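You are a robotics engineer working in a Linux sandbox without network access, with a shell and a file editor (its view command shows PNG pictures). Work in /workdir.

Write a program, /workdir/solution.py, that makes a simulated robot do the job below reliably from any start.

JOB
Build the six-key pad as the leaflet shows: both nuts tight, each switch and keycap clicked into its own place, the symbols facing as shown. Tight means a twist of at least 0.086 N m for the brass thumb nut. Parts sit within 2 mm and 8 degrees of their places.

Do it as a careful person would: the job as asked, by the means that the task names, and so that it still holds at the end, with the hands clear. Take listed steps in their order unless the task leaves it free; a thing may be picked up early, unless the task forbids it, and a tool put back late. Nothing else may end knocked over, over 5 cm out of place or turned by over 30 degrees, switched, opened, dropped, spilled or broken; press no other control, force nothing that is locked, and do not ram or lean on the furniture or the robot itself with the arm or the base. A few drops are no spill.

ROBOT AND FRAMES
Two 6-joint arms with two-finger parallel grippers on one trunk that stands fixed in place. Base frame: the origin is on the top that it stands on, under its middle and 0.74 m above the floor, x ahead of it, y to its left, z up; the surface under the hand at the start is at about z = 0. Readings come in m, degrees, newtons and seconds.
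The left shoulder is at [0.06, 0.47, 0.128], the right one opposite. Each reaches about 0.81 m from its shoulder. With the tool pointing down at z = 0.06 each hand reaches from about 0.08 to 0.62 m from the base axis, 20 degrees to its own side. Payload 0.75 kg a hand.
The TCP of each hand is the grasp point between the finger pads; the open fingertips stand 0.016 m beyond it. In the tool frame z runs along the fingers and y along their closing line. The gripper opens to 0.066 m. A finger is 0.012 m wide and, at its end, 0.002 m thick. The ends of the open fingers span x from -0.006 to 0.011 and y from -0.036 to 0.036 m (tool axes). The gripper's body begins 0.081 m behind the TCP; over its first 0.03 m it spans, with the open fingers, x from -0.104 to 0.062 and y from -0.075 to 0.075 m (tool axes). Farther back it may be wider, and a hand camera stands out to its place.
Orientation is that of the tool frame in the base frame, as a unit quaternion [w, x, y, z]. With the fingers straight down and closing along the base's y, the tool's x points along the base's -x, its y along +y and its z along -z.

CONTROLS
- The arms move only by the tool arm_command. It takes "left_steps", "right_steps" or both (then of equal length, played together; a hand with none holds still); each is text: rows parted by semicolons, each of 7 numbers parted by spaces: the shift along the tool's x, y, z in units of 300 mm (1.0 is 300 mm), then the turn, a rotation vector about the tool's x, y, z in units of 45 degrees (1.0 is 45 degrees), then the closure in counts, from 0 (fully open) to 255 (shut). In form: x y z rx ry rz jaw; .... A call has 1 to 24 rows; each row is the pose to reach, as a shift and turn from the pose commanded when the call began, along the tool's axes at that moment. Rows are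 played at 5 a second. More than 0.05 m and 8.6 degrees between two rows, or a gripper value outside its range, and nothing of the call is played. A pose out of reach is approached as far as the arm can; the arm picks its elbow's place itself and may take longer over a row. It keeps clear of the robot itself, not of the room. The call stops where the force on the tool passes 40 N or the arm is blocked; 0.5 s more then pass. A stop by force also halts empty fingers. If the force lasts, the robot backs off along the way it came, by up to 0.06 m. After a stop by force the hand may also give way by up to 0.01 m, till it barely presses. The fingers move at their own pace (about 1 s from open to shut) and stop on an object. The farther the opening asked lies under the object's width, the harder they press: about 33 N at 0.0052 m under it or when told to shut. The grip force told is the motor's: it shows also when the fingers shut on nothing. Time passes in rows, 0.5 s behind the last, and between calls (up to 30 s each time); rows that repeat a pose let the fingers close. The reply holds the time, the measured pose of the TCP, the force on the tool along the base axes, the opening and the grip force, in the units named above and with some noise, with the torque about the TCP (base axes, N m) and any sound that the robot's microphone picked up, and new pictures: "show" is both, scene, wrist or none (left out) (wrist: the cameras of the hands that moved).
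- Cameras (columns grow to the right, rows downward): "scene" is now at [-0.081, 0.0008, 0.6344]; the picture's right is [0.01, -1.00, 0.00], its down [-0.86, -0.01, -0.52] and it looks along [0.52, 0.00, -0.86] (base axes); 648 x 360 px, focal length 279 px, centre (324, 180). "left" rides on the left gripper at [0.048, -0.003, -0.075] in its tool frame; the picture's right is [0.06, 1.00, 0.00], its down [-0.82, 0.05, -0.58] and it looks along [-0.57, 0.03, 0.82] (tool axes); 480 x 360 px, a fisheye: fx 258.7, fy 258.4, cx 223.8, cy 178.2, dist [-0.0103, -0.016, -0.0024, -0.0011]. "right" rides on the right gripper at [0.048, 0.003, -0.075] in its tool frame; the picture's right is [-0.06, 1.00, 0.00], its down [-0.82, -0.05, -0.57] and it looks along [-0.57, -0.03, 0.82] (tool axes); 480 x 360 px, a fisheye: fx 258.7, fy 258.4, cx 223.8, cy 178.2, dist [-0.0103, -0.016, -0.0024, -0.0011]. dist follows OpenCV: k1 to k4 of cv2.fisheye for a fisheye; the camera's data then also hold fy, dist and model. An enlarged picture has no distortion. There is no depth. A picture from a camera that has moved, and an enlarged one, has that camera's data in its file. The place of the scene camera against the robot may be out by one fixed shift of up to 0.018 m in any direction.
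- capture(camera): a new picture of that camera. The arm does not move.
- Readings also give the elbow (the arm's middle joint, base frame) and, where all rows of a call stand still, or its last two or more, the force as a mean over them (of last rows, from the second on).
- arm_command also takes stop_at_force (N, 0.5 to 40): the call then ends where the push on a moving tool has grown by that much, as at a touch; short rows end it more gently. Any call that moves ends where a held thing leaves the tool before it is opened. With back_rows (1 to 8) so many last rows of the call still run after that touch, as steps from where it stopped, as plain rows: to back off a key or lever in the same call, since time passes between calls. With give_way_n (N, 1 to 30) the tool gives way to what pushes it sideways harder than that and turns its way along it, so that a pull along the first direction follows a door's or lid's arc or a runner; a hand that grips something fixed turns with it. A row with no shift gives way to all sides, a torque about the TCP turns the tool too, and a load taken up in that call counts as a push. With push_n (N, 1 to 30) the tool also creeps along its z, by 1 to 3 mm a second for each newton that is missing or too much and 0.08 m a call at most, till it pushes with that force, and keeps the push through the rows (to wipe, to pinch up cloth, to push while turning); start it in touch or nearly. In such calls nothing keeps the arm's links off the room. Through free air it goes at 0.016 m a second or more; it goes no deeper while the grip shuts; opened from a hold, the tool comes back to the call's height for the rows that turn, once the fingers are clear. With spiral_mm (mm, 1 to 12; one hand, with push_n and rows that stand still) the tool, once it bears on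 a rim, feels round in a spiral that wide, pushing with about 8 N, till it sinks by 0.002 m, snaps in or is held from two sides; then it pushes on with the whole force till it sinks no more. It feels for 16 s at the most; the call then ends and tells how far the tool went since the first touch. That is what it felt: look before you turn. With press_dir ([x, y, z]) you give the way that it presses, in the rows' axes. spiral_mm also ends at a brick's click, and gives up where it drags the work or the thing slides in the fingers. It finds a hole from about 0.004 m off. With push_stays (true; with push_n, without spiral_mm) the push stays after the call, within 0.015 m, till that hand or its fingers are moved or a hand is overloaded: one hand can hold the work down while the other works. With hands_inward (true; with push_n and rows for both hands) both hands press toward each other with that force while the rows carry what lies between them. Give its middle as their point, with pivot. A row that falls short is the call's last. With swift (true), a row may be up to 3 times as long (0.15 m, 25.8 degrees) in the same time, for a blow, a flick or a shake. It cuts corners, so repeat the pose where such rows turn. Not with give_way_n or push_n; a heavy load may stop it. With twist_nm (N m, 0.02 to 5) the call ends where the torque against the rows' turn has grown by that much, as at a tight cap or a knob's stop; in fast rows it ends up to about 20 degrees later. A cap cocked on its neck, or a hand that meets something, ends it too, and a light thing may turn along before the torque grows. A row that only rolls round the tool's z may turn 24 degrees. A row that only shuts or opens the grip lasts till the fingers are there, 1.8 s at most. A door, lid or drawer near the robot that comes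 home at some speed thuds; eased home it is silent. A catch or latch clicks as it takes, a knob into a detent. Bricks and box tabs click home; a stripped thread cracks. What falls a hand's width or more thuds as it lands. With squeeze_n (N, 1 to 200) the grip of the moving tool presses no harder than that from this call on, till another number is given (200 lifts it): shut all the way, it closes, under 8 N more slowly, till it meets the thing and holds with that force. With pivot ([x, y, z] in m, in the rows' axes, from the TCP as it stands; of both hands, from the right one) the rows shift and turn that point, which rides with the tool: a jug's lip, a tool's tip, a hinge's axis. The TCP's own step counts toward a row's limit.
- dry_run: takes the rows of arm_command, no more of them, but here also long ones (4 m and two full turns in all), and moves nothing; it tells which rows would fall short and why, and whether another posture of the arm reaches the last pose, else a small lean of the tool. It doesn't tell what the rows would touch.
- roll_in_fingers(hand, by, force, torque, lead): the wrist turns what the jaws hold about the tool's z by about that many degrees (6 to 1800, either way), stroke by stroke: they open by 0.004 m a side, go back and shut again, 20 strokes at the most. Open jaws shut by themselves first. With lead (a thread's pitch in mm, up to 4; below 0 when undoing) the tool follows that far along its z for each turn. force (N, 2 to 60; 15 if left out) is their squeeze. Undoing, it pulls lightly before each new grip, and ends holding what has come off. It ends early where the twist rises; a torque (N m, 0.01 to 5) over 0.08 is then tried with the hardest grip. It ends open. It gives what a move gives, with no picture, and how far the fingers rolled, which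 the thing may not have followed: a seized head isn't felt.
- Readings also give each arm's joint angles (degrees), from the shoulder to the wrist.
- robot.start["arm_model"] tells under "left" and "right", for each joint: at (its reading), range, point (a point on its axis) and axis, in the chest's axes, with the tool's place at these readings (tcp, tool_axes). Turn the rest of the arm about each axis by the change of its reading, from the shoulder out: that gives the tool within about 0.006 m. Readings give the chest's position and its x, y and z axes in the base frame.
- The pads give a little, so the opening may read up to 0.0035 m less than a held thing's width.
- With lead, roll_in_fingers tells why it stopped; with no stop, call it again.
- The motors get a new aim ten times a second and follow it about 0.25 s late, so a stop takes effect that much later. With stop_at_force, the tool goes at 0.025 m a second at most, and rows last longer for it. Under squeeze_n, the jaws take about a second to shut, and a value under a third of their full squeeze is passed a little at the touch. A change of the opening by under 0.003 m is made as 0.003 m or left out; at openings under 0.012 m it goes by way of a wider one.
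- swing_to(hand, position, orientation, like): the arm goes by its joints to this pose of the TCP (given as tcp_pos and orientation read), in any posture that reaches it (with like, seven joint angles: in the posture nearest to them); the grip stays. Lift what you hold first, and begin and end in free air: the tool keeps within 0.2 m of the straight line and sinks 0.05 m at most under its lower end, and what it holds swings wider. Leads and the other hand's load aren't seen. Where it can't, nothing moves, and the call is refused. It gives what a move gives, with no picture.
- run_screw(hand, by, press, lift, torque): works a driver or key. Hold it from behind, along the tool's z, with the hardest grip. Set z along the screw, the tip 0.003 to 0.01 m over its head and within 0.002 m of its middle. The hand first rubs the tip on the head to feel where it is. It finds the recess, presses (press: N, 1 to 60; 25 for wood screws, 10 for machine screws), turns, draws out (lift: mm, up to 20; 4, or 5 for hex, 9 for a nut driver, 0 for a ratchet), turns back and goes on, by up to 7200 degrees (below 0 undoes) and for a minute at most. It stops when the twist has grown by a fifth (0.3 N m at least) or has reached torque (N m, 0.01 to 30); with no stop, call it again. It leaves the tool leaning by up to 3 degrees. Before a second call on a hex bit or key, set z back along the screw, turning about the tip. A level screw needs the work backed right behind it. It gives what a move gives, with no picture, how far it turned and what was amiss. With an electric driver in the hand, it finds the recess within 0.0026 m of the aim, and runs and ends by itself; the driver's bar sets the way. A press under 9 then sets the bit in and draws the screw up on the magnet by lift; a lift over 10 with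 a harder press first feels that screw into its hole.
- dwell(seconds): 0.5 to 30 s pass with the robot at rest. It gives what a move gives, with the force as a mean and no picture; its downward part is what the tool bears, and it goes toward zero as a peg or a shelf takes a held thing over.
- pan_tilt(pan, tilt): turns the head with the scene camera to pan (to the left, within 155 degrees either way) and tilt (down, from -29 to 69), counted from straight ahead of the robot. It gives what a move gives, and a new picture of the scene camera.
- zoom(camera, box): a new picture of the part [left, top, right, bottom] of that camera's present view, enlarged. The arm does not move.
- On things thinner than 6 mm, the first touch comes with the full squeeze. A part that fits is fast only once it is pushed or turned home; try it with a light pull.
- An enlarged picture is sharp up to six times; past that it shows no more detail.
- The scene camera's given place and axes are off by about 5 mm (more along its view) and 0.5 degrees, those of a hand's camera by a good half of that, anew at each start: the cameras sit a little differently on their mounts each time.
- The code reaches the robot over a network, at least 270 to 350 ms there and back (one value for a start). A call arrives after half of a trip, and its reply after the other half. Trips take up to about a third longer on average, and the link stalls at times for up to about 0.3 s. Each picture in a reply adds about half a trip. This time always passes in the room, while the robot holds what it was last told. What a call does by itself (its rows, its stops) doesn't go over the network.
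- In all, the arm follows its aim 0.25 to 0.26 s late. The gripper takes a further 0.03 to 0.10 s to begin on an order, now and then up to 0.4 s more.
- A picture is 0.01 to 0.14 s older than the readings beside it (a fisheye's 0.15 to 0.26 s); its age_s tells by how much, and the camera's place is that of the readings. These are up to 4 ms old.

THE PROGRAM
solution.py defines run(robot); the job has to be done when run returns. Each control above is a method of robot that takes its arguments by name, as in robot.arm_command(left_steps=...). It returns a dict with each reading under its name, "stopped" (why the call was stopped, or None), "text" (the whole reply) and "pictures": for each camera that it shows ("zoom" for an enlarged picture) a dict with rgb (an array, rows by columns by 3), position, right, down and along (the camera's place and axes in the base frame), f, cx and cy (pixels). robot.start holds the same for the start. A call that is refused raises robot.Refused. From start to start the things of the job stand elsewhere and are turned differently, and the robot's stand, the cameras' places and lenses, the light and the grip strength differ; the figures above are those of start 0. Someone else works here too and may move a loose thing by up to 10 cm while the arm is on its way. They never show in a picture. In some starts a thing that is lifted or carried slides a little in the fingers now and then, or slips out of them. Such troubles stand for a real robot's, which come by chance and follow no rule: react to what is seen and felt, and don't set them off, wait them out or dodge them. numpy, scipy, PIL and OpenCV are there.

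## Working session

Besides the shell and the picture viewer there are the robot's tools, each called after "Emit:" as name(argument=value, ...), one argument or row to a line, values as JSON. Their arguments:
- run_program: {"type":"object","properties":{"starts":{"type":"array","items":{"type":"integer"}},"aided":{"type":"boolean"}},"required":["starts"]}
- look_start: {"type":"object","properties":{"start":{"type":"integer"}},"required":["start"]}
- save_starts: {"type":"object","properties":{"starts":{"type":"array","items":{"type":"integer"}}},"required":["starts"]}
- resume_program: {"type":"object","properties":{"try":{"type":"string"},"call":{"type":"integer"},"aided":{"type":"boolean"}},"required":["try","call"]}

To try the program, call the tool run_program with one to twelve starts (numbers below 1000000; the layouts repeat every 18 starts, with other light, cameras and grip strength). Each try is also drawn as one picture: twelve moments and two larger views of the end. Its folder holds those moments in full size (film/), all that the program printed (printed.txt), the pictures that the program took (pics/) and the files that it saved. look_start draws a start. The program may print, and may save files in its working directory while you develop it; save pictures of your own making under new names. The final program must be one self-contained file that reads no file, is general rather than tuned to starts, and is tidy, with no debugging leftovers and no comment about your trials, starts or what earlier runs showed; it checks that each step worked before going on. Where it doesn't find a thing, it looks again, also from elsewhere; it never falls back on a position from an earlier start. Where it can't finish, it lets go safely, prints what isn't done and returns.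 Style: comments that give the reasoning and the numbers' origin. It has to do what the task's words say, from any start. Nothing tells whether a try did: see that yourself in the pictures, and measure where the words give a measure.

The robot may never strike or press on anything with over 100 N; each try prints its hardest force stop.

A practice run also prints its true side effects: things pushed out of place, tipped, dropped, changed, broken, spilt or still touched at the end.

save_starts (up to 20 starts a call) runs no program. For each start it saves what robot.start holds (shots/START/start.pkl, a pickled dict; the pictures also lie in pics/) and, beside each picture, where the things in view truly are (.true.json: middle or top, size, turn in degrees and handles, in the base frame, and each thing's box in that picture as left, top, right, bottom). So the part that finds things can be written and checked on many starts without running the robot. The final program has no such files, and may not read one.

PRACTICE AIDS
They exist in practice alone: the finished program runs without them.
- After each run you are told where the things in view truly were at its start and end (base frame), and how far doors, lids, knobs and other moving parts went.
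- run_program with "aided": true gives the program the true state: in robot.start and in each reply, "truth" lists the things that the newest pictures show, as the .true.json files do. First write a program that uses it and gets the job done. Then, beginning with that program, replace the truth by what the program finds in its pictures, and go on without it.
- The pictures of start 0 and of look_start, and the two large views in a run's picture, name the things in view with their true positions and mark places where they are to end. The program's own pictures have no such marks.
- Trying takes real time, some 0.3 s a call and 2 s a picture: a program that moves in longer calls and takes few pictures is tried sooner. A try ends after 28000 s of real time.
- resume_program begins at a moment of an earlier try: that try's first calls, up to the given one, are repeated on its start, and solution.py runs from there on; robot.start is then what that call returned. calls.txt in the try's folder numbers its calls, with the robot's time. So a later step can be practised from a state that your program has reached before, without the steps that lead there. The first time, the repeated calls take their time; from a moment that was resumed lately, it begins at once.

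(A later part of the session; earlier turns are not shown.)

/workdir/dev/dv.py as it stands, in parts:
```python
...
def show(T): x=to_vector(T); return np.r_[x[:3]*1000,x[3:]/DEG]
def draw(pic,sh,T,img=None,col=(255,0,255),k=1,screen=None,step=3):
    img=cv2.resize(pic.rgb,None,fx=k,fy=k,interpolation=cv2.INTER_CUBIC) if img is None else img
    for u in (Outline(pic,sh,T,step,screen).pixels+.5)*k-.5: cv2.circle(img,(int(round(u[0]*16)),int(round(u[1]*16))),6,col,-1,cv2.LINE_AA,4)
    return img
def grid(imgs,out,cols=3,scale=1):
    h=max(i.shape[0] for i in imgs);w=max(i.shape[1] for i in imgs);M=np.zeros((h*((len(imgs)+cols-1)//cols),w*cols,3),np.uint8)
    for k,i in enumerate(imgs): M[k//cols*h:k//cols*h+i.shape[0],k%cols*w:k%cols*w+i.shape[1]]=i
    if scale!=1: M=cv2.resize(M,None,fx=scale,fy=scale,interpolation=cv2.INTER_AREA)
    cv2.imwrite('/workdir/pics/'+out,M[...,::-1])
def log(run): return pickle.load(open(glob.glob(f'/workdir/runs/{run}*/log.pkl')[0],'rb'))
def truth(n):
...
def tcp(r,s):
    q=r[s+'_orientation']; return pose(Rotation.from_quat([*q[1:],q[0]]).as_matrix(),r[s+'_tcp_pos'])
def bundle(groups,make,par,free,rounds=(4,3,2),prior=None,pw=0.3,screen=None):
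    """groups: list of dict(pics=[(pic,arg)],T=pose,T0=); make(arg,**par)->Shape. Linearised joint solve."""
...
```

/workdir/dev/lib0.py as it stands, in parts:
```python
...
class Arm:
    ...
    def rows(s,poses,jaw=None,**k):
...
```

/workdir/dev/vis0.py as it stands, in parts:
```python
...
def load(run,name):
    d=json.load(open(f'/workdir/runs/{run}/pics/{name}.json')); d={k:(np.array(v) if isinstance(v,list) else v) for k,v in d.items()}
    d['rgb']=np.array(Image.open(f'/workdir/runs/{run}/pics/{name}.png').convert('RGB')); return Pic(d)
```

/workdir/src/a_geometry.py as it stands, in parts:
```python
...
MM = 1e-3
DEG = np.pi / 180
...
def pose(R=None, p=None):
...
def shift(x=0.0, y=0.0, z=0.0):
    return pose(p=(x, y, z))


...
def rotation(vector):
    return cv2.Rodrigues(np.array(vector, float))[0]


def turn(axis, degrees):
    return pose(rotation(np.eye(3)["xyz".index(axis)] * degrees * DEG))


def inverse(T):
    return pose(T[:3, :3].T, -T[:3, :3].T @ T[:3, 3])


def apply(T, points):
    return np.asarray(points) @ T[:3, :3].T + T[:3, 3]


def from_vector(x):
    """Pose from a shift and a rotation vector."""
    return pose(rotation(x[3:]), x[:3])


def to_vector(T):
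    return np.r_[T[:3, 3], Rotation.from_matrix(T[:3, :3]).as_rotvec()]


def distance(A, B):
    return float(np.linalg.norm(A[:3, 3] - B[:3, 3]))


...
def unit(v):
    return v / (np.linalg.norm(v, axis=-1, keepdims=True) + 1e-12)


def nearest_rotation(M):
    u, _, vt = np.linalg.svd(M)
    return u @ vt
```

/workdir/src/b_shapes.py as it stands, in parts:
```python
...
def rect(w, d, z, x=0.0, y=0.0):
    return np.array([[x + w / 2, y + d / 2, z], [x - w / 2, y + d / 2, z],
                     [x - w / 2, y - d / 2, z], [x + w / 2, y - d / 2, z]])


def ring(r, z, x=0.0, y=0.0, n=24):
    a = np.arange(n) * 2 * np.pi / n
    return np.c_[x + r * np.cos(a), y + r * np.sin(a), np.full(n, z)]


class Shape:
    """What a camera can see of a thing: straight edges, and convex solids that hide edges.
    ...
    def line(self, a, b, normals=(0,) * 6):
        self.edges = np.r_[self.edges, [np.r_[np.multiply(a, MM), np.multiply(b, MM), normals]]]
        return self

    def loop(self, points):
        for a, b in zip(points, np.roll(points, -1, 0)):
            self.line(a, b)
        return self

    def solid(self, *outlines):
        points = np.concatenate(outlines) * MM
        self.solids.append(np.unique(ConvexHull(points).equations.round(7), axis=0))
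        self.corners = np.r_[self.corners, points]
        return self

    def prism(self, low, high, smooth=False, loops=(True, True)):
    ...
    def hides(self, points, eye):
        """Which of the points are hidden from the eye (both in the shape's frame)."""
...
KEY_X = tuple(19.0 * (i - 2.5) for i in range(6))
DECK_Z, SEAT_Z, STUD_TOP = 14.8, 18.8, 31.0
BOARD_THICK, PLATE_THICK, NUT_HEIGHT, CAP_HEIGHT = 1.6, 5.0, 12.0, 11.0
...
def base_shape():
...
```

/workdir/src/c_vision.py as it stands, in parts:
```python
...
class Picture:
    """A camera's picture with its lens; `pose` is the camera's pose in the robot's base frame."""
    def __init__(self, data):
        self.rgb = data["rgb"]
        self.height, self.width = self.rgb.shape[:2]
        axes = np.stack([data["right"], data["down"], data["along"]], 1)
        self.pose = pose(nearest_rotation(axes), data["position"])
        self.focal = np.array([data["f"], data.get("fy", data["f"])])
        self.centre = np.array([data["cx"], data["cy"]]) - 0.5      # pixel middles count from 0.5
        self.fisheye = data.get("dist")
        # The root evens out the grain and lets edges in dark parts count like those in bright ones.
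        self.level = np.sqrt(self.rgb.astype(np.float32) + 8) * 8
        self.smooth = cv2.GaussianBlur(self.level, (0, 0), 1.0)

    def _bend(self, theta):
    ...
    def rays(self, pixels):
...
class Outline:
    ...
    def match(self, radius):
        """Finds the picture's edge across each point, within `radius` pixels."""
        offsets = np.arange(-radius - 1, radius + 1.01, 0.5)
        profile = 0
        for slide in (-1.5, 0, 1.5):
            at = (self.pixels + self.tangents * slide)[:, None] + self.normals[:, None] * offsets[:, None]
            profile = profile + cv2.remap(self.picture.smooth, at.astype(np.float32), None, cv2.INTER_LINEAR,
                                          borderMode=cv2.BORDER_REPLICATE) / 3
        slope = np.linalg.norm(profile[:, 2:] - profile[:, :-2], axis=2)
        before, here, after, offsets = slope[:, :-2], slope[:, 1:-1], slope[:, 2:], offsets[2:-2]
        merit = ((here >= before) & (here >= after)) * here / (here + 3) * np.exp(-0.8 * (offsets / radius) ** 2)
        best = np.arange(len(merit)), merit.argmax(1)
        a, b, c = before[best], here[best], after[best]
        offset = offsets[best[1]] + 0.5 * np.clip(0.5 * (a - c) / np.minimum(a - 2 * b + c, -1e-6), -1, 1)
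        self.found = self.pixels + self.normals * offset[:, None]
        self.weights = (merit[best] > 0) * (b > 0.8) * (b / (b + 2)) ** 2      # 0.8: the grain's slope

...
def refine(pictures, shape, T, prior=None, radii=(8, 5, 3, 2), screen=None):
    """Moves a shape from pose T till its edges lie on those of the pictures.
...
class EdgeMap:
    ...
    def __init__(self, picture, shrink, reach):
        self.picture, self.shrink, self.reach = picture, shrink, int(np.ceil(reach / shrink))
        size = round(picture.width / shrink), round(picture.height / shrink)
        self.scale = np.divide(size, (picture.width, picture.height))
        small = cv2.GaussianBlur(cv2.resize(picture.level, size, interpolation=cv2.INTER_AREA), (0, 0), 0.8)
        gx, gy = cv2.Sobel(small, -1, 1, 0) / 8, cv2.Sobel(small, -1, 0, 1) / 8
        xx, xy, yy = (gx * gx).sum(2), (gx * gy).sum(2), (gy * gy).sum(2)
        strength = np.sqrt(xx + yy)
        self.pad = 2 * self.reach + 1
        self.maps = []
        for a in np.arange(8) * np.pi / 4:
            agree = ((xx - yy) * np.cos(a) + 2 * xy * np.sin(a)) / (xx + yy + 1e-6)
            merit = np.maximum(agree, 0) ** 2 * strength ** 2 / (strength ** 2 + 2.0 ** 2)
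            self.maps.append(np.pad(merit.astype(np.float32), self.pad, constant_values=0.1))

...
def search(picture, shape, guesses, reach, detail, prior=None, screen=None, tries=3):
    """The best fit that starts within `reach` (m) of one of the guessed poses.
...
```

View /workdir/pics/b3.png

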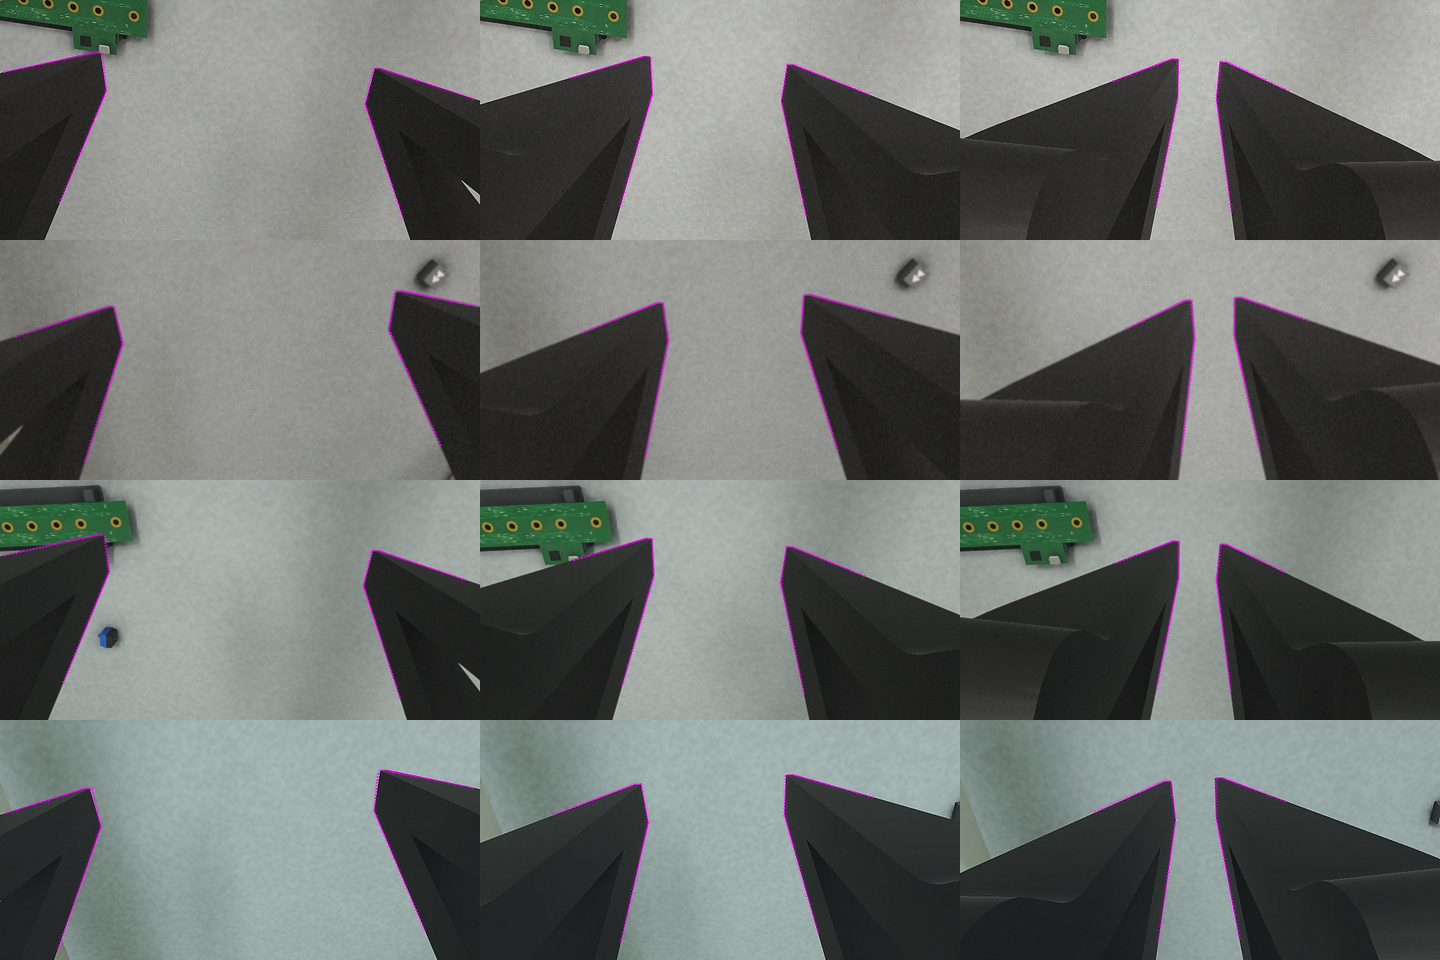

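```bash
cd /workdir/dev; cat >> ../src/b_shapes.py <<'E'


def finger_shape(gap):
    """Both fingers in the tool's frame at an opening of `gap` mm, with their outline near the tips."""
    s = Shape()
    for side in (-1, 1):
        def at(*points):
            return np.array([(x, side * (gap / 2 + y), z) for x, y, z in points])
        front, outer, rear, knee, root = at((7.2, 0.17, 16.3), (7.2, 1.74, 16.3), (-2.12, -0.12, 14.56),
                                            (12.43, 11.5, -8), (-13, 2.94, -15))
        s.line(front, rear).line(front, outer).line(outer, knee).line(rear, root)
    return s


def finger_screen(gap):
    """What the fingers hide from the hand's camera, with about 0.4 mm to spare."""
    s = Shape()
    for side in (-1, 1):
        def at(*points):
            return np.array([(x, side * (gap / 2 + y), z) for x, y, z in points])
        s.solid(at((7.6, -0.3, 16.7), (7.6, 2.1, 16.7), (-2.5, -0.5, 15), (-2.5, 2.5, 15),
                   (21, 27, -45), (21, 5, -45), (-30, 7, -60), (-30, 45, -60)))
        s.solid(at((26, 8, -42), (26, 36, -42), (30, 8, -56), (30, 36, -56), (-25, 8, -80), (-25, 50, -80)))
    return s
E
cat > b4.py <<'E'
from dv import *
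L=log('011_start102'); ims=[]; F=None
for i,(nm,k,r) in enumerate(L):
    if 'left_tcp_pos' in r: last=r
    if nm=='zoom' and k['camera']=='right' and L[i-2][0]=='arm_command':
        w=Picture(L[i-1][2]['pictures']['right']); z=Picture(r['pictures']['zoom']); g=last['right_finger_gap']*1000
        z.pose=w.pose=inverse(tcp(last,'right'))@w.pose
        if F is None: F=search(z,finger_shape(g),[shift(*(z.pose[:3,2]*d*MM)) for d in range(-8,9,2)],8*MM,0.6*MM,lambda T:to_vector(T)/((3*MM,)*3+(.3*DEG,)*3)).pose
        w.pose=inverse(F)@w.pose
        uv=np.mgrid[0:480,0:360].reshape(2,-1).T.astype(float); P=apply(w.pose,w.rays(uv)*.2)
        h=finger_screen(g).hides(P,w.pose[:3,3]).reshape(480,360).T
        im=(255*(w.rgb/255.)**0.55).astype(np.uint8); im[h,0]=im[h,0]//2+110; ims.append(im)
grid(ims,'b2.png',3)
E
python3 b4.py
```

```text
(no output)
```

View /workdir/pics/b2.png

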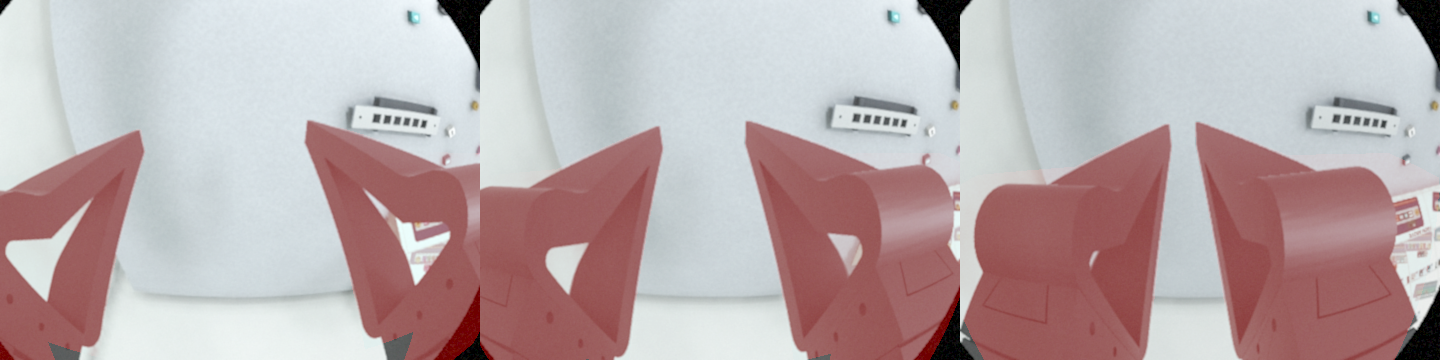

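```bash
cd /workdir/dev; cat > b5.py <<'E'
from dv import *
import functools
def rounded(w,d,r,z,n=5):
    a=np.linspace(0,np.pi/2,n)
    return np.concatenate([np.c_[sx*(w/2-r)+r*np.cos(a+k*np.pi/2),sy*(d/2-r)+r*np.sin(a+k*np.pi/2),np.full(n,z)] for k,(sx,sy) in enumerate(((1,1),(-1,1),(-1,-1),(1,-1)))])
@functools.lru_cache(200)
def make(arg=0,tw=186.4,td=80.3,tr=6,ow=190,od=84,orr=8,oz=13,rl=119.8,rw=3.04,ry=8.95,rz=18.43,hr=6.03,hz=18.8,sl=171.14,sw=5.22,sy=-34.14,sz=14.8,top=31):
    s=Shape().prism(rounded(ow,od,orr,oz),rounded(tw,td,tr,DECK_Z),True)
    s.solid(rounded(ow,od,orr,0),rounded(ow,od,orr,oz))
    for k in (-1, 1): s.prism(rect(rl, rw, DECK_Z, y=k * ry), rect(rl, rw, rz, y=k * ry))
    for x in STUD_X:
        s.prism(ring(hr, DECK_Z, x, n=6), ring(hr, hz, x, n=6))
        s.prism(ring(2.08, hz, x), ring(2.08, top - 1.16, x), True, (False, False))
        s.prism(ring(2.08, top - 1.16, x), ring(1.22, top, x), True, (False, True))
    return s.loop(rect(sl, sw, sz, y=sy))
import inspect
par={k:v.default for k,v in inspect.signature(make.__wrapped__).parameters.items() if k!='arg'}
B=base_shape(); out={}; groups=[]
for n in range(100,109):
    L=log(f'011_start{n}'); t=truth(n)['keypad base']; T0=shift(*t['centre'][:2])@turn('z',t['yaw'])
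    start=L[0][2]; last=None; obs=[]; F={}; C={s:inverse(tcp(start,s))@Picture(start['pictures'][s]).pose for s in('left','right')}
    for i,(nm,k,r) in enumerate(L):
        if 'left_tcp_pos' in r: last=r
        if nm!='zoom' or k['camera']=='scene': continue
        s=k['camera']; z=Picture(r['pictures']['zoom']); g=last[s+'_finger_gap']*1000
        if s not in F:
            z.pose=C[s]
            F[s]=search(z,finger_shape(g),[shift(*(z.pose[:3,2]*d*MM)) for d in range(-8,9,2)],8*MM,0.6*MM,lambda T:to_vector(T)/((3*MM,)*3+(.3*DEG,)*3)).pose
        if L[i-2][0]=='dwell':
            wide=Picture(L[i-1][2]['pictures'][s]); scr=Shape().add(finger_screen(g),z.pose@inverse(C[s])@F[s],False)
            f=search(wide,B,[shift(z=h)@T0@turn('z',a) for a in range(-12,13,3) for h in(-.015,0,.015)],0.04,2.5*MM,screen=scr,tries=5)
            h=refine([z],B,f.pose,radii=(6,4,3,2,2),screen=scr)
            obs.append(dict(side=s,q=np.array(last[s+'_joint angles']),cam=z.pose,view=inverse(z.pose)@h.pose,info=h.information,share=h.share,pic=z,scr=scr))
            if h.share>.8 and distance(z.pose,h.pose)<.24: groups.append(dict(pics=[(z,0)],T=h.pose,screen=scr))
    print(n,np.array([o['share'] for o in obs]))
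    out[n]=dict(start={k:v for k,v in start.items() if k!='pictures'},obs=obs,T0=T0,F=F,C=C)
print(len(groups))
par=bundle(groups[::2],make,par,list(par),(3,2,2))
for n,d in out.items():
    for o in d['obs']:
        z=o.pop('pic'); h=refine([z],make(0,**par),z.pose@o['view'],radii=(3,2,2),screen=o.pop('scr')); o.update(view=inverse(z.pose)@h.pose,info=h.information)
pickle.dump(out,open('/workdir/dev/cal.pkl','wb'))
G=sorted(groups[::2],key=lambda G:distance(G['pics'][0][0].pose,G['T']))[:2]
grid([draw(g['pics'][0][0],make(0,**par),g['T'],k=1.6,screen=g['screen'],step=5) for g in G],'b1.png',2)
E
time python3 b5.py
```

```text
100 [0.97 0.98 0.9  0.89 0.91 0.98 0.83 0.98 0.69 0.74 0.83 0.8  0.99 0.87 0.38 0.53 0.62 0.68 0.83 0.77 0.42 0.63 0.78 0.69 0.87]
101 [0.87 0.88 0.85 0.9  0.94 0.91 0.76 0.76 0.81 0.86 0.9  0.83 0.9  0.84 0.74 0.8  0.72 0.79 0.55 0.47 0.78 0.59 0.85 0.7  0.64 0.66 0.89 0.85]
102 [0.88 0.92 0.92 0.95 0.94 0.98 0.41 0.94 0.87 0.97 0.87 0.89 0.96 0.95 0.79 0.86 0.78 0.97 0.86 0.83 0.83 0.92 0.84 0.93 0.7  0.93 0.82 0.82]
103 [0.78 0.8  0.67 0.67 0.94 0.87 0.91 0.77 0.81 0.74 0.71 0.81 0.91 0.72 0.77 0.79 0.68 0.81 0.57 0.71 0.75 0.8  0.8  0.8  0.79 0.82 0.77 0.79]
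104 [0.54 0.89 0.87 0.89 0.93 0.9  0.5  0.68 0.56 0.82 0.84 0.89 0.93 0.92 0.84 0.76 0.81 0.9  0.96 0.94 0.32 0.92 0.38 0.93 0.59 0.72 0.85 0.4 ]
105 [0.75 0.69 0.89 0.88 0.73 0.69 0.96 0.89 0.96 0.81 0.74 0.73 0.68 0.86 0.97 0.9  0.88 0.76 0.87 0.54 0.94 0.61 0.84 0.7  0.79 0.44 0.87 0.84]
106 [0.26 0.71 0.6  0.55 0.78 0.5  0.59 0.63 0.55 0.52 0.58 0.54 0.67 0.75 0.8  0.71 0.81 0.55 0.76 0.83 0.84 0.74 0.76 0.7  0.64 0.85 0.81 0.67]
107 [0.85 0.61 0.57 0.73 0.6  0.68 0.47 0.7  0.82 0.96 0.68 0.59 0.62 0.39 0.61 0.7  0.7  0.55 0.66 0.82 0.57 0.63 0.46 0.82 0.71 0.76 0.78]
108 [0.98 0.97 0.82 0.94 0.8  0.9  0.92 0.91 0.82 0.91 0.28 0.94 0.72 0.85 0.95 0.99 0.98 0.99 0.93 0.97 0.94 0.95]
24
{'tw': (186.17, 0.16), 'td': (80.02, 0.12), 'tr': (6.29, 0.27), 'ow': (189.33, 0.17), 'od': (83.57, 0.12), 'orr': (7.81, 0.25), 'oz': (11.67, 0.13), 'rl': (119.54, 0.25), 'rw': (3.06, 0.05), 'ry': (8.95, 0.03), 'rz': (18.55, 0.13), 'hr': (6.06, 0.05), 'hz': (18.68, 0.17), 'sl': (170.25, 0.3), 'sw': (5.23, 0.05), 'sy': (-33.8, 0.06), 'sz': (14.97, 0.12), 'top': (30.4, 0.34)} share [0.75 0.81 0.86 0.97]
real	1m2.449s
user	1m0.413s
sys	0m1.525s
```

View /workdir/pics/b1.png

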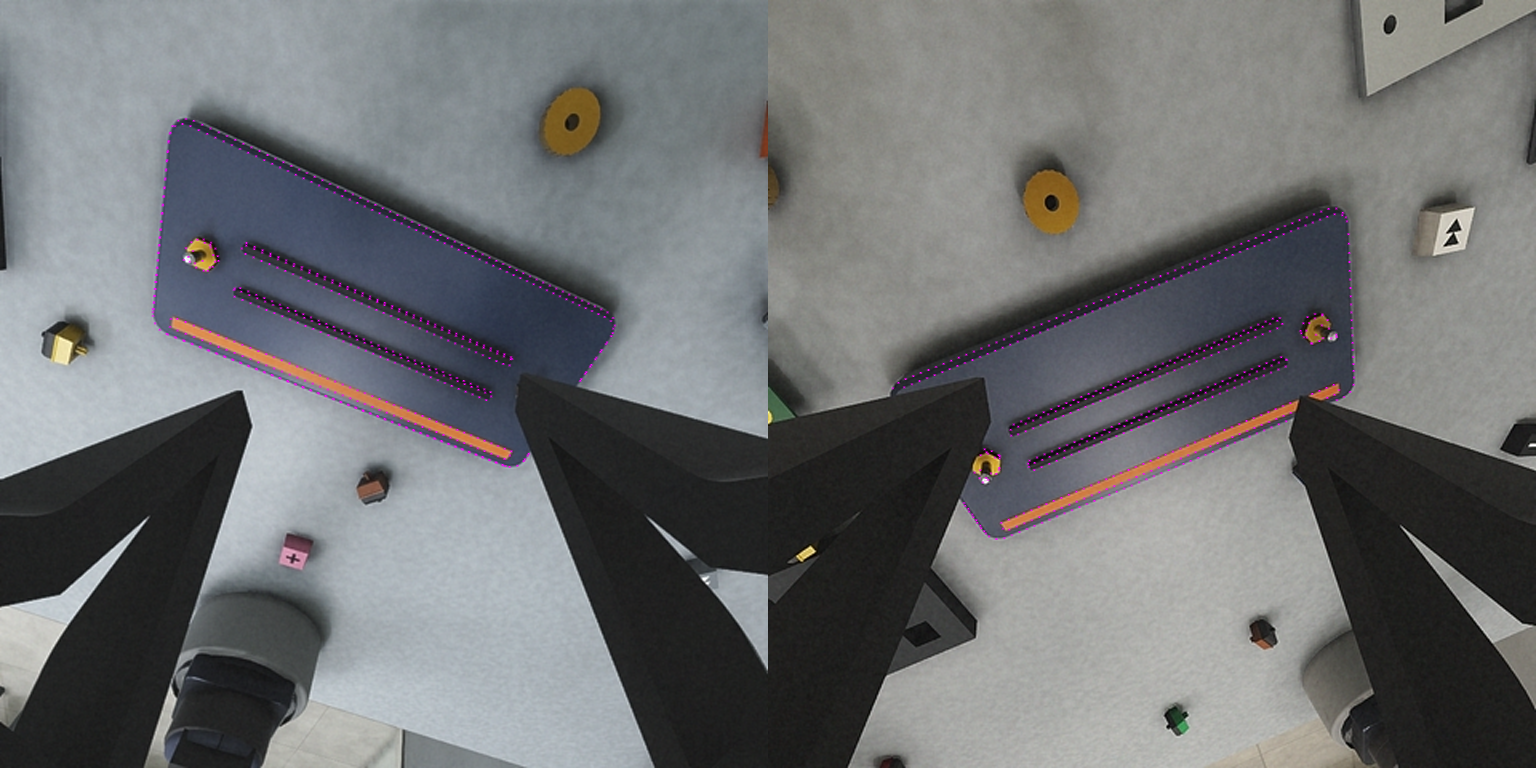

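```bash
cd /workdir; python3 - <<'E'
import re
p='src/c_vision.py'; s=open(p).read()
s=s.replace('''        # The root evens out the grain and lets edges in dark parts count like those in bright ones.
        self.level = np.sqrt(self.rgb.astype(np.float32) + 8) * 8
        self.smooth = cv2.GaussianBlur(self.level, (0, 0), 1.0)
''','''        self.smooth = cv2.GaussianBlur(self.rgb.astype(np.float32), (0, 0), 1.0)
''')
s=s.replace('''        slope = np.linalg.norm(profile[:, 2:] - profile[:, :-2], axis=2)
''','''        # The grain grows with the root of the brightness, so slopes are judged against that.
        profile = profile * 4 / np.sqrt(profile.mean(1, keepdims=True) + 8)
        slope = np.linalg.norm(profile[:, 2:] - profile[:, :-2], axis=2)
''')
s=s.replace('''        small = cv2.GaussianBlur(cv2.resize(picture.level, size, interpolation=cv2.INTER_AREA), (0, 0), 0.8)
''','''        small = cv2.resize(picture.rgb.astype(np.float32), size, interpolation=cv2.INTER_AREA)
        small = cv2.GaussianBlur(8 * np.sqrt(small + 8), (0, 0), 0.8)
''')
open(p,'w').write(s)
p='dev/b5.py'; s=open(p).read()
s=s.replace("tw=186.4,td=80.3,tr=6,ow=190,od=84,orr=8,oz=13,rl=119.8,rw=3.04,ry=8.95,rz=18.43,hr=6.03,hz=18.8,sl=171.14,sw=5.22,sy=-34.14,sz=14.8,top=31","tw=186,td=80,tr=6,ow=190,od=84,orr=8,oz=12,rl=120,rw=3,ry=9,rz=18.7,hr=6,hz=19,sl=170,sw=5,sy=-34,sz=15.1,top=31")
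s=s.replace("B=base_shape()","B=make()").replace("groups[::2]","groups").replace("    print(n,np.array([o['share'] for o in obs]))\n","")
open(p,'w').write(s)
p='src/b_shapes.py'; s=open(p).read()
s=s.replace("14.8, 18.8, 31.0","15.0, 19.0, 31.0")
open(p,'w').write(s)
E
cd dev; python3 b5.py
cat > b6.py <<'E'
from dv import *
D=pickle.load(open('cal.pkl','rb'))
class Chain:
    def __init__(s,start,side):
        m=start['arm_model'][side]; k=[0,1,3,4,5,6]; o=np.array(start['chest position'])
        s.at=np.array(m['at'])[k];s.p=np.array(m['point'])[k]+o;s.a=unit(np.array(m['axis'])[k]); s.T0=pose(nearest_rotation(np.array(m['tool_axes']).T),np.array(m['tcp'])+o)
    def fk(s,q):
        T=np.eye(4);P=[];A=[]
        for a,p,d in zip(s.a,s.p,(q-s.at)*DEG):
            P.append(apply(T,p));A.append(T[:3,:3]@a);R=rotation(a*d);T=T@pose(R,p-R@p)
        return T@s.T0,np.array(P),np.array(A)
    def ik(s,G,q):
        for _ in range(8):
            T,P,A=s.fk(q);J=np.r_[np.cross(A,T[:3,3]-P).T,A.T]*DEG
            q=q+np.linalg.lstsq(J,np.r_[G[:3,3]-T[:3,3],to_vector(G@inverse(T))[3:]],rcond=1e-4)[0]
        return q
    def torque(s,q):
        T,P,A=s.fk(q); g=np.array([0,0,-9.81])
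        M=[(1,.8,(P[1]+P[2])/2),(2,.4,(P[2]+P[3])/2),(3,.35,(P[3]+P[4])/2),(4,.3,(P[4]+P[5])/2),(5,.6,apply(T,[0,0,-.09]))]
        return np.array([sum(m*np.cross(c-P[j],g)@A[j] for k,m,c in M if k>=j) for j in range(6)])
def run(use,verbose=False):
    tot=[];X=[]
    for n,d in D.items():
        O=[o for o in d['obs'] if o['share']>.55]; K={s:Chain(d['start'],s) for s in('left','right')}
        C={s:inverse(K[s].T0)@Picture(log(f'011_start{n}')[0][2]['pictures'][s]).pose for s in K} if 'C2' not in d else d['C2']; d['C2']=C
        for o in O:
            if 'qq' not in o:
                s=o['side']; o['qq']=K[s].ik(o['cam']@inverse(C[s]),o['q'][[0,1,3,4,5,6]]); o['tau']=K[s].torque(o['qq']); o['L']=np.linalg.cholesky(o['info']+np.eye(6)*1e-3).T
        sig=np.r_[[3*DEG]*6,[.5*DEG]*6,[4*MM]*3,[.4*DEG]*3,[3*MM]*3,[1*DEG]*3]*np.r_[[1]*6,['flex' in use]*6,[1]*6,['base' in use]*6]
        def err(x):
            B=d['T0']@shift(x[0]*MM,x[1]*MM)@turn('z',x[2]); out=[]
            for o in O:
                s=o['side']; y=(x[3:27] if s=='left' else x[27:])*sig
                T=shift(*K[s].p[1])@from_vector(y[18:24])@shift(*-K[s].p[1])@K[s].fk(o['qq']+(y[:6]+y[6:12]*o['tau'])/DEG)[0]@from_vector(y[12:18])@C[s]
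                out.append(to_vector(inverse(T@o['view'])@B))
            return out
        f=lambda x:np.r_[np.concatenate([o['L']@e*3 for o,e in zip(O,err(x))]),x[3:],x[:3]*3]
        r=least_squares(f,np.zeros(51),loss='soft_l1',max_nfev=12)
        e=np.array(err(r.x))*np.r_[[1e3]*3,[57.3]*3]; tot.append([r.cost/len(O),*np.median(np.abs(e),0)])
        for s,x in (('left',r.x[3:27]),('right',r.x[27:])):
            y=x*sig
            if verbose: print(n,s[0],y[:6]/DEG,y[6:12]/DEG,y[12:15]/MM,show(inverse(d['F'][s]))[:3],y[15:18]/DEG,*( (y[18:21]/MM,y[21:]/DEG) if 'base' in use else ()))
    print(use,np.mean(tot,0))
run(());run(('flex',),True);run(('flex','base'))
E
time python3 b6.py
```

```text
22
{'tw': (186.27, 0.11), 'td': (80.21, 0.09), 'tr': (6.58, 0.18), 'ow': (189.68, 0.12), 'od': (83.86, 0.09), 'orr': (7.97, 0.15), 'oz': (12.01, 0.08), 'rl': (119.71, 0.17), 'rw': (3.17, 0.03), 'ry': (8.96, 0.02), 'rz': (18.66, 0.09), 'hr': (6.05, 0.03), 'hz': (18.78, 0.11), 'sl': (170.25, 0.19), 'sw': (5.2, 0.03), 'sy': (-33.93, 0.04), 'sz': (15.04, 0.09), 'top': (30.49, 0.24)} share [0.78 0.84 0.88 0.97]
() [78.82  1.57  1.35  1.34  0.58  0.74  1.05]
100 l [-0.23 -0.05 -0.15  1.94  0.06  2.42] [-0.    0.04 -0.02 -0.   -0.   -0.  ] [-0.2   1.1   0.07] [-1.39  0.08  0.02] [-0.02 -0.   -0.04]
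100 r [ 1.24 -0.36 -0.08  1.07  0.38 -1.71] [ 0.   -0.08 -0.   -0.    0.   -0.  ] [-0.31  0.12 -0.1 ] [-2.2  -3.64  2.9 ] [-0.01 -0.01 -0.03]
101 l [-0.02 -0.18  0.43  0.04  0.59 -0.99] [ 0.   -0.04  0.05  0.   -0.   -0.  ] [ 0.93 -0.25 -0.09] [ 3.64 -1.76 -2.62] [0.01 0.02 0.02]
101 r [-0.99  0.12  0.12 -0.7   0.28  0.89] [ 0.    0.01  0.02 -0.   -0.   -0.  ] [-0.15 -0.18  0.03] [-4.33  1.5  -0.1 ] [-0.    0.    0.02]
102 l [-0.1  -0.09 -0.06  0.87  0.1   0.32] [ 0.   -0.   -0.01 -0.   -0.    0.  ] [-0.38 -0.03  0.01] [-1.96  0.24  3.22] [ 0.   -0.01 -0.01]
102 r [ 0.22 -0.04 -0.01 -0.93  0.04 -0.74] [-0.    0.02  0.    0.    0.    0.  ] [-0.1   0.31 -0.07] [-1.88  0.8   0.82] [-0.01 -0.   -0.01]
103 l [ 0.57  0.16 -0.35 -0.23 -0.3   0.22] [-0.   -0.   -0.04 -0.    0.01 -0.  ] [-0.87  0.23  0.05] [-5.31 -0.03 -0.03] [-0.   -0.02 -0.  ]
103 r [ 0.55  0.02 -0.22  0.22 -0.32 -1.06] [-0.    0.05 -0.02  0.    0.    0.  ] [-0.11  0.39 -0.03] [-1.35 -1.2  -1.38] [-0.01 -0.   -0.02]
104 l [-0.59  0.46 -0.39 -2.04 -0.82 -0.05] [ 0.    0.15 -0.04  0.    0.   -0.  ] [ 0.13 -0.03  0.1 ] [ 1.79 -0.98  4.95] [-0.    0.01  0.  ]
104 r [-0.96  0.05  0.56  1.54  0.91  1.5 ] [ 0.    0.02  0.05 -0.   -0.01 -0.  ] [-0.16 -0.74  0.12] [-2.12 -2.07  3.85] [ 0.01 -0.    0.03]
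105 l [-0.34  0.5   0.03  0.38 -0.12  1.26] [ 0.    0.07  0.   -0.   -0.    0.  ] [-0.53  0.02  0.12] [-5.19 -2.17  4.6 ] [ 0.   -0.   -0.02]
105 r [ 0.41 -0.05  0.06  0.83  0.34 -0.59] [-0.   -0.03  0.   -0.01 -0.   -0.  ] [0.37 0.18 0.09] [ 4.03  0.9  -1.39] [-0.01  0.01 -0.01]
106 l [-0.69 -0.22  0.03  0.99  0.05  1.68] [-0.    0.02  0.01  0.    0.01 -0.  ] [ 0.2   0.27 -0.18] [-1.01  0.28 -3.97] [-0.01 -0.   -0.03]
106 r [-0.33  0.16  0.02  2.66 -0.48  1.32] [ 0.    0.01 -0.    0.01 -0.    0.  ] [-0.54  0.23  0.03] [-2.56  0.25  2.35] [-0.01 -0.01  0.02]
107 l [-0.23  0.24  0.06 -0.3   0.16 -0.46] [-0.    0.01  0.01  0.   -0.    0.  ] [-0.28  0.56  0.02] [-3.74  3.33 -0.37] [-0.02  0.    0.01]
107 r [-0.32 -0.08  0.1  -1.45  0.59 -0.36] [-0.    0.03  0.02 -0.01 -0.    0.  ] [-0.44 -0.73 -0.  ] [-2.63 -2.4   4.33] [ 0.02 -0.01 -0.01]
108 l [-0.01  0.08  0.27 -0.67  0.21 -0.7 ] [0.   0.03 0.03 0.   0.   0.  ] [ 0.03 -0.37 -0.  ] [-0.02  0.2  -1.25] [0.01 0.   0.01]
108 r [-0.3   0.32  0.22 -0.05  0.15  0.06] [ 0.    0.03  0.03 -0.    0.   -0.  ] [-0.02  0.01  0.07] [-3.9   1.54  5.47] [0. 0. 0.]
('flex',) [85.11  1.46  1.4   1.55  0.57  0.79  1.17]
('flex', 'base') [89.05  1.51  1.41  1.49  0.66  0.82  1.36]
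real	1m12.866s
user	1m34.930s
sys	0m0.629s
```

```bash
cd /workdir/dev; python3 - <<'E'
s=open('b6.py').read()
s=s.replace("""        r=least_squares(f,np.zeros(51),loss='soft_l1',max_nfev=12)
""","""        x=np.zeros(51)
        for it in range(9):
            r0=f(x)
            if it in(0,1,4): J=np.stack([(f(x+d*1e-4)-r0)/1e-4 for d in np.eye(51)],1)
            w=np.ones(len(r0)); c=(r0[:6*len(O)].reshape(-1,6)**2).mean(1)
            if it>0: w[:6*len(O)]=np.repeat(1/(1+c/np.median(c)/2),6)
            x=x-np.linalg.solve(J.T@(J*w[:,None]),J.T@(r0*w))
        class r: pass
        r.x=x;r.cost=np.median(c)*len(O)
""")
open('b6.py','w').write(s)
E
time python3 b6.py
```

```text
() [3.26 0.21 0.21 0.41 0.31 0.21 0.09]
100 l [-1.12 -0.75 -0.5   3.03 -0.73  3.42] [ 0.    0.05  0.32  0.4  -0.31 -0.  ] [-0.79  0.78  2.05] [-1.39  0.08  0.02] [ 0.08 -0.   -0.06]
100 r [-1.03 -1.17 -0.61  3.81 -0.73 -6.93] [ 0.    0.04  0.39  0.55 -0.94  0.  ] [-0.41 -4.31  4.  ] [-2.2  -3.64  2.9 ] [-0.23 -0.25 -0.12]
101 l [-0.17  0.33 -1.01  0.5   1.24 -1.62] [ 0.    0.    0.16 -0.08 -0.17  0.  ] [ 4.22 -1.27 -1.73] [ 3.64 -1.76 -2.62] [ 0.21 -0.34  0.03]
101 r [ 0.43  0.39 -1.56 -1.93  1.79  2.77] [ 0.   -0.02  0.2   0.81  1.13 -0.  ] [-3.82  0.6   4.34] [-4.33  1.5  -0.1 ] [-0.19  0.21  0.05]
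102 l [-0.42 -0.28 -0.39  1.15 -0.11 -0.03] [ 0.   -0.02  0.13 -0.01 -0.01 -0.  ] [-1.32  1.08  5.23] [-1.96  0.24  3.22] [ 0.2  -0.42  0.  ]
102 r [ 0.58  0.73 -1.35 -1.75  0.57 -1.91] [ 0.   -0.03  0.15  0.13  0.02 -0.  ] [-0.45 -0.34  1.3 ] [-1.88  0.8   0.82] [-0.26 -0.11 -0.03]
103 l [ 0.38 -0.09  0.4  -0.69  0.06  0.28] [ 0.   -0.03 -0.23  0.29  0.74  0.  ] [-3.7   0.71  3.65] [-5.31 -0.03 -0.03] [ 0.38 -0.45 -0.01]
103 r [-0.15  0.17  0.37  0.76 -0.64 -2.27] [ 0.    0.03 -0.08  0.02 -0.54  0.  ] [-0.89 -0.6  -2.21] [-1.35 -1.2  -1.38] [ 0.2   0.29 -0.04]
104 l [ 2.27  0.88 -0.33 -5.03 -0.6   4.56] [ 0.   -0.02 -0.08  0.15  0.3  -0.  ] [ 2.12 -1.52  6.29] [ 1.79 -0.98  4.95] [-0.17  0.02 -0.08]
104 r [-1.29 -0.27  0.25  2.35  1.4   1.37] [ 0.    0.03  0.02 -0.02 -0.15 -0.  ] [-0.52 -2.26  4.71] [-2.12 -2.07  3.85] [-0.1   0.13  0.02]
105 l [-0.26  0.36 -0.18  0.18  0.8   2.25] [ 0.    0.01 -0.04  0.23  0.18 -0.  ] [-4.69 -1.91  6.44] [-5.19 -2.17  4.6 ] [-0.14  0.12 -0.04]
105 r [-0.74 -0.48 -1.03  2.21  0.43 -2.56] [ 0.    0.03  0.27  0.04  0.   -0.  ] [4.49 0.37 0.63] [ 4.03  0.9  -1.39] [-0.   -0.14 -0.05]
106 l [-0.49 -0.52 -0.32  0.76  0.31  1.89] [0.   0.04 0.16 0.24 0.2  0.  ] [-0.36  0.14 -1.45] [-1.01  0.28 -3.97] [-0.1  -0.13 -0.03]
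106 r [-0.97 -1.76  0.05  3.45 -0.9   0.74] [0.   0.11 0.18 0.98 0.29 0.  ] [-1.58  0.13  6.13] [-2.56  0.25  2.35] [-0.12  0.25  0.01]
107 l [-0.4  -0.1   0.86  0.41  0.47 -0.73] [ 0.    0.01 -0.16  0.14 -0.    0.  ] [-2.32  3.19  0.9 ] [-3.74  3.33 -0.37] [-0.17  0.39  0.01]
107 r [ 0.82  0.67 -0.4  -2.87  1.51  0.24] [ 0.   -0.06 -0.1   0.29  0.58  0.  ] [-1.48 -2.25  6.96] [-2.63 -2.4   4.33] [ 0.17 -0.19  0.  ]
108 l [ 0.68  0.53 -0.03 -1.76 -0.01 -4.83] [ 0.   -0.03  0.   -0.33  0.04  0.  ] [ 0.24  0.38 -0.41] [-0.02  0.2  -1.25] [0.35 0.02 0.09]
108 r [-0.18 -0.01  0.05 -0.24  1.64  0.04] [ 0.   -0.03 -0.09  0.73  0.52  0.  ] [-3.32  0.85 10.6 ] [-3.9   1.54  5.47] [-0.15  0.13  0.  ]
('flex',) [2.18 0.21 0.21 0.37 0.29 0.21 0.09]
('flex', 'base') [1.08 0.17 0.15 0.28 0.2  0.16 0.06]
real	0m24.669s
user	0m23.970s
sys	0m0.493s
```

```bash
cd /workdir/dev; cat > b7.py <<'E'
exec(open('b6.py').read().split('def run')[0])
for n,d in D.items():
    d['O']=[o for o in d['obs'] if o['share']>.55]; d['K']=K={s:Chain(d['start'],s) for s in('left','right')}
    d['C2']=C={s:inverse(K[s].T0)@Picture(log(f'011_start{n}')[0][2]['pictures'][s]).pose for s in K}
    for o in d['O']:
        s=o['side']; o['qq']=K[s].ik(o['cam']@inverse(C[s]),o['q'][[0,1,3,4,5,6]]); o['tau']=K[s].torque(o['qq']); o['L']=np.linalg.cholesky(o['info']+np.eye(6)*1e-3).T
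        T,P,A=K[s].fk(o['qq']); o['P']=P;o['A']=A;o['T']=T
names=['off']*6+['flex']*6+['camt']*3+['camr']*3+['baset']*3+['baser']*3+['scale']*6+['len']*2
def run(use,verbose=False):
    tot=[];Y=[]
    for n,d in D.items():
        O=d['O'];K=d['K'];C=d['C2']
        sig=np.r_[[3*DEG]*6,[.3*DEG]*6,[4*MM]*3,[.4*DEG]*3,[3*MM]*3,[1*DEG]*3,[.01]*6,[.005]*2]*[k in use+('off','camt','camr') for k in names]
        act=np.flatnonzero(sig);m=len(act)
        def full(x): y=np.zeros(32);y[act]=x*sig[act];return y
        def err(x):
            B=d['T0']@shift(x[0]*MM,x[1]*MM)@turn('z',x[2]); out=[]
            for o in O:
                s=o['side']; y=full(x[3:3+m] if s=='left' else x[3+m:])
                T,P,A=K[s].fk(o['qq']+(y[:6]+y[6:12]*o['tau'])/DEG+y[24:30]*(o['qq']-[0,0,90,0,90,0]))
                T=shift(*(y[30]*(P[2]-P[1])+y[31]*(P[4]-P[2])))@T
                T=shift(*K[s].p[1])@from_vector(y[18:24])@shift(*-K[s].p[1])@T@from_vector(y[12:18])@C[s]
                out.append(to_vector(inverse(T@o['view'])@B))
            return out
        f=lambda x:np.r_[np.concatenate([o['L']@e*3 for o,e in zip(O,err(x))]),x[3:],x[:3]*2]
        x=np.zeros(3+2*m)
        for it in range(8):
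            r0=f(x)
            if it in(0,2): J=np.stack([(f(x+d*1e-4)-r0)/1e-4 for d in np.eye(len(x))],1)
            w=np.ones(len(r0)); c=(r0[:6*len(O)].reshape(-1,6)**2).mean(1)
            if it>0: w[:6*len(O)]=np.repeat(1/(1+c/np.median(c)/2),6)
            x=x-np.linalg.solve(J.T@(J*w[:,None]),J.T@(r0*w))
        e=np.array(err(x))*np.r_[[1e3]*3,[57.3]*3]; tot.append([np.median(c),*np.median(np.abs(e),0)])
        for s,xx in (('left',x[3:3+m]),('right',x[3+m:])):
            y=full(xx); y[12:15]-=to_vector(inverse(d['F'][s]))[:3]; Y.append(y*np.r_[[57.3]*12,[1e3]*3,[57.3]*3,[1e3]*3,[57.3]*3,[100]*8])
    print(use,np.mean(tot,0),flush=True)
    if verbose:
        Y=np.array(Y)
        for k in dict.fromkeys(names):
            i=[j for j,nm in enumerate(names) if nm==k]
            if Y[:,i].any(): print('  ',k,Y[:,i].mean(0),Y[:,i].std(0))
for u in [('baset',),('baser',),('scale',),('len',),('baser','baset'),('baser','scale'),('baser','len'),('baser','flex')]: run(u)
run(('baser','baset','scale','len','flex'),True)
E
time python3 b7.py
```

```text
('baset',) [1.91 0.19 0.2  0.38 0.3  0.19 0.08]
('baser',) [2.15 0.2  0.17 0.36 0.25 0.19 0.07]
('scale',) [1.88 0.19 0.2  0.4  0.29 0.21 0.08]
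('len',) [2.48 0.21 0.22 0.38 0.3  0.18 0.07]
('baser', 'baset') [1.31 0.17 0.16 0.3  0.22 0.15 0.06]
('baser', 'scale') [1.48 0.17 0.17 0.34 0.22 0.18 0.07]
('baser', 'len') [1.53 0.18 0.18 0.36 0.24 0.17 0.06]
('baser', 'flex') [1.61 0.19 0.17 0.29 0.22 0.2  0.07]
('baser', 'baset', 'scale', 'len', 'flex') [1.01 0.15 0.16 0.29 0.18 0.15 0.06]
   off [-0.12  0.07 -0.07  0.25  0.4  -0.16] [0.76 0.68 0.62 2.29 0.89 2.84]
   flex [ 0.   -0.   -0.    0.05  0.   -0.  ] [0.   0.07 0.13 0.12 0.19 0.  ]
   camt [ 0.88 -0.02  0.83] [0.42 0.49 1.28]
   camr [ 0.01 -0.01 -0.01] [0.18 0.23 0.05]
   baset [ 0.87 -0.07 -1.83] [2.02 1.26 1.78]
   baser [-0.03 -0.08 -0.02] [0.48 0.42 0.08]
   scale [ 0.09 -0.06 -0.1   0.   -0.06  0.02] [0.23 0.55 0.26 0.36 0.33 0.05]
   len [-0.04 -0.11] [0.23 0.35]
real	0m44.189s
user	0m44.142s
sys	0m0.426s
```

```bash
cd /workdir
cd dev; cat > b8.py <<'E'
exec(open('b6.py').read().split('def run')[0])
k6=[0,1,3,4,5,6]
for n in range(100,109):
    L=log(f'011_start{n}'); st=L[0][2]
    for s in('left','right'):
        K=Chain(st,s); prev=np.array(st[s+'_joint angles'])[k6]; rows=[]
        for i,(nm,k,r) in enumerate(L):
            if nm=='swing_to' and k['hand']==s:
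                r2=L[i+1][2] if L[i+1][0]=='dwell' else r
                q=K.ik(tcp(r2,s),np.array(r2[s+'_joint angles'])[k6]); o=k['orientation']
                qc=K.ik(pose(Rotation.from_quat([*o[1:],o[0]]).as_matrix(),k['position']),q)
                rows.append((q-qc,np.sign(q-prev)*(abs(q-prev)>4),K.torque(q))); prev=q
        e,d,t=map(np.array,zip(*rows)); out=[]
        for j in range(6):
            m=d[:,j]!=0; A=np.c_[t[m,j],d[m,j]] if j in(1,2) else np.c_[np.ones(m.sum()),d[m,j]]
            x=np.linalg.lstsq(A,e[m,j],rcond=None)[0]; out.append('%5.2f %5.2f (%.2f)'%(*x,(e[m,j]-A@x).std()))
        print(n,s[0],' | '.join(out))
print(t.mean(0))
E
python3 b8.py
```

```text
100 l  0.01 -0.15 (0.07) |  0.13 -0.62 (0.13) |  0.12 -0.33 (0.15) | -0.03 -0.11 (0.12) | -0.04 -0.18 (0.12) |  0.02 -0.24 (0.15)
100 r  0.04 -0.12 (0.11) |  0.13 -0.74 (0.23) |  0.16 -0.60 (0.28) | -0.10 -0.10 (0.13) | -0.09 -0.40 (0.25) |  0.01 -0.17 (0.14)
101 l  0.04  0.02 (0.13) |  0.14 -0.64 (0.20) |  0.13 -0.29 (0.20) | -0.03 -0.20 (0.18) | -0.09 -0.19 (0.19) |  0.01 -0.20 (0.13)
101 r  0.00 -0.13 (0.11) |  0.13 -0.69 (0.20) |  0.12 -0.44 (0.20) | -0.01 -0.18 (0.16) | -0.03 -0.24 (0.21) | -0.04 -0.22 (0.16)
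102 l  0.06 -0.06 (0.08) |  0.14 -0.65 (0.14) |  0.12 -0.43 (0.12) | -0.04 -0.22 (0.16) | -0.08 -0.26 (0.10) |  0.01 -0.12 (0.16)
102 r  0.04 -0.10 (0.13) |  0.14 -0.73 (0.12) |  0.11 -0.43 (0.15) |  0.04 -0.18 (0.17) |  0.01 -0.10 (0.14) |  0.00 -0.17 (0.14)
103 l  0.05 -0.06 (0.09) |  0.13 -0.59 (0.14) |  0.12 -0.39 (0.16) | -0.06 -0.18 (0.12) | -0.06 -0.19 (0.14) |  0.04 -0.15 (0.14)
103 r  0.03 -0.11 (0.10) |  0.13 -0.65 (0.13) |  0.12 -0.37 (0.21) | -0.02 -0.19 (0.19) | -0.01 -0.19 (0.21) | -0.04 -0.20 (0.10)
104 l  0.03 -0.12 (0.12) |  0.13 -0.60 (0.15) |  0.11 -0.38 (0.07) |  0.06 -0.16 (0.12) |  0.01 -0.21 (0.12) |  0.03 -0.24 (0.15)
104 r  0.07 -0.13 (0.08) |  0.14 -0.51 (0.13) |  0.10 -0.25 (0.10) | -0.09 -0.22 (0.16) |  0.03 -0.15 (0.11) |  0.01 -0.13 (0.16)
105 l  0.04 -0.03 (0.11) |  0.13 -0.67 (0.11) |  0.12 -0.39 (0.15) |  0.02 -0.17 (0.15) | -0.06 -0.27 (0.16) | -0.02 -0.17 (0.16)
105 r  0.02 -0.11 (0.07) |  0.14 -0.65 (0.15) |  0.11 -0.37 (0.17) | -0.03 -0.22 (0.10) | -0.01 -0.07 (0.18) |  0.02 -0.17 (0.14)
106 l  0.02 -0.07 (0.08) |  0.14 -0.58 (0.09) |  0.09 -0.31 (0.13) |  0.00 -0.23 (0.12) |  0.07 -0.21 (0.14) | -0.03 -0.16 (0.13)
106 r  0.04 -0.07 (0.11) |  0.13 -0.57 (0.10) |  0.12 -0.37 (0.14) | -0.02 -0.15 (0.15) |  0.06 -0.10 (0.14) | -0.02 -0.16 (0.17)
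107 l  0.05 -0.10 (0.16) |  0.13 -0.67 (0.17) |  0.14 -0.48 (0.17) | -0.04 -0.18 (0.13) | -0.04 -0.18 (0.17) | -0.00 -0.16 (0.18)
107 r -0.02 -0.11 (0.12) |  0.14 -0.65 (0.24) |  0.12 -0.51 (0.22) |  0.04 -0.21 (0.15) | -0.09 -0.26 (0.22) |  0.02 -0.28 (0.17)
108 l  0.06 -0.11 (0.08) |  0.13 -0.65 (0.11) |  0.11 -0.38 (0.13) | -0.02 -0.16 (0.13) | -0.00 -0.17 (0.13) | -0.02 -0.19 (0.16)
108 r -0.02 -0.05 (0.11) |  0.14 -0.69 (0.13) |  0.12 -0.39 (0.13) | -0.09 -0.16 (0.15) |  0.04 -0.10 (0.13) |  0.11 -0.06 (0.12)
[0.   5.97 3.97 0.01 0.12 0.  ]
```

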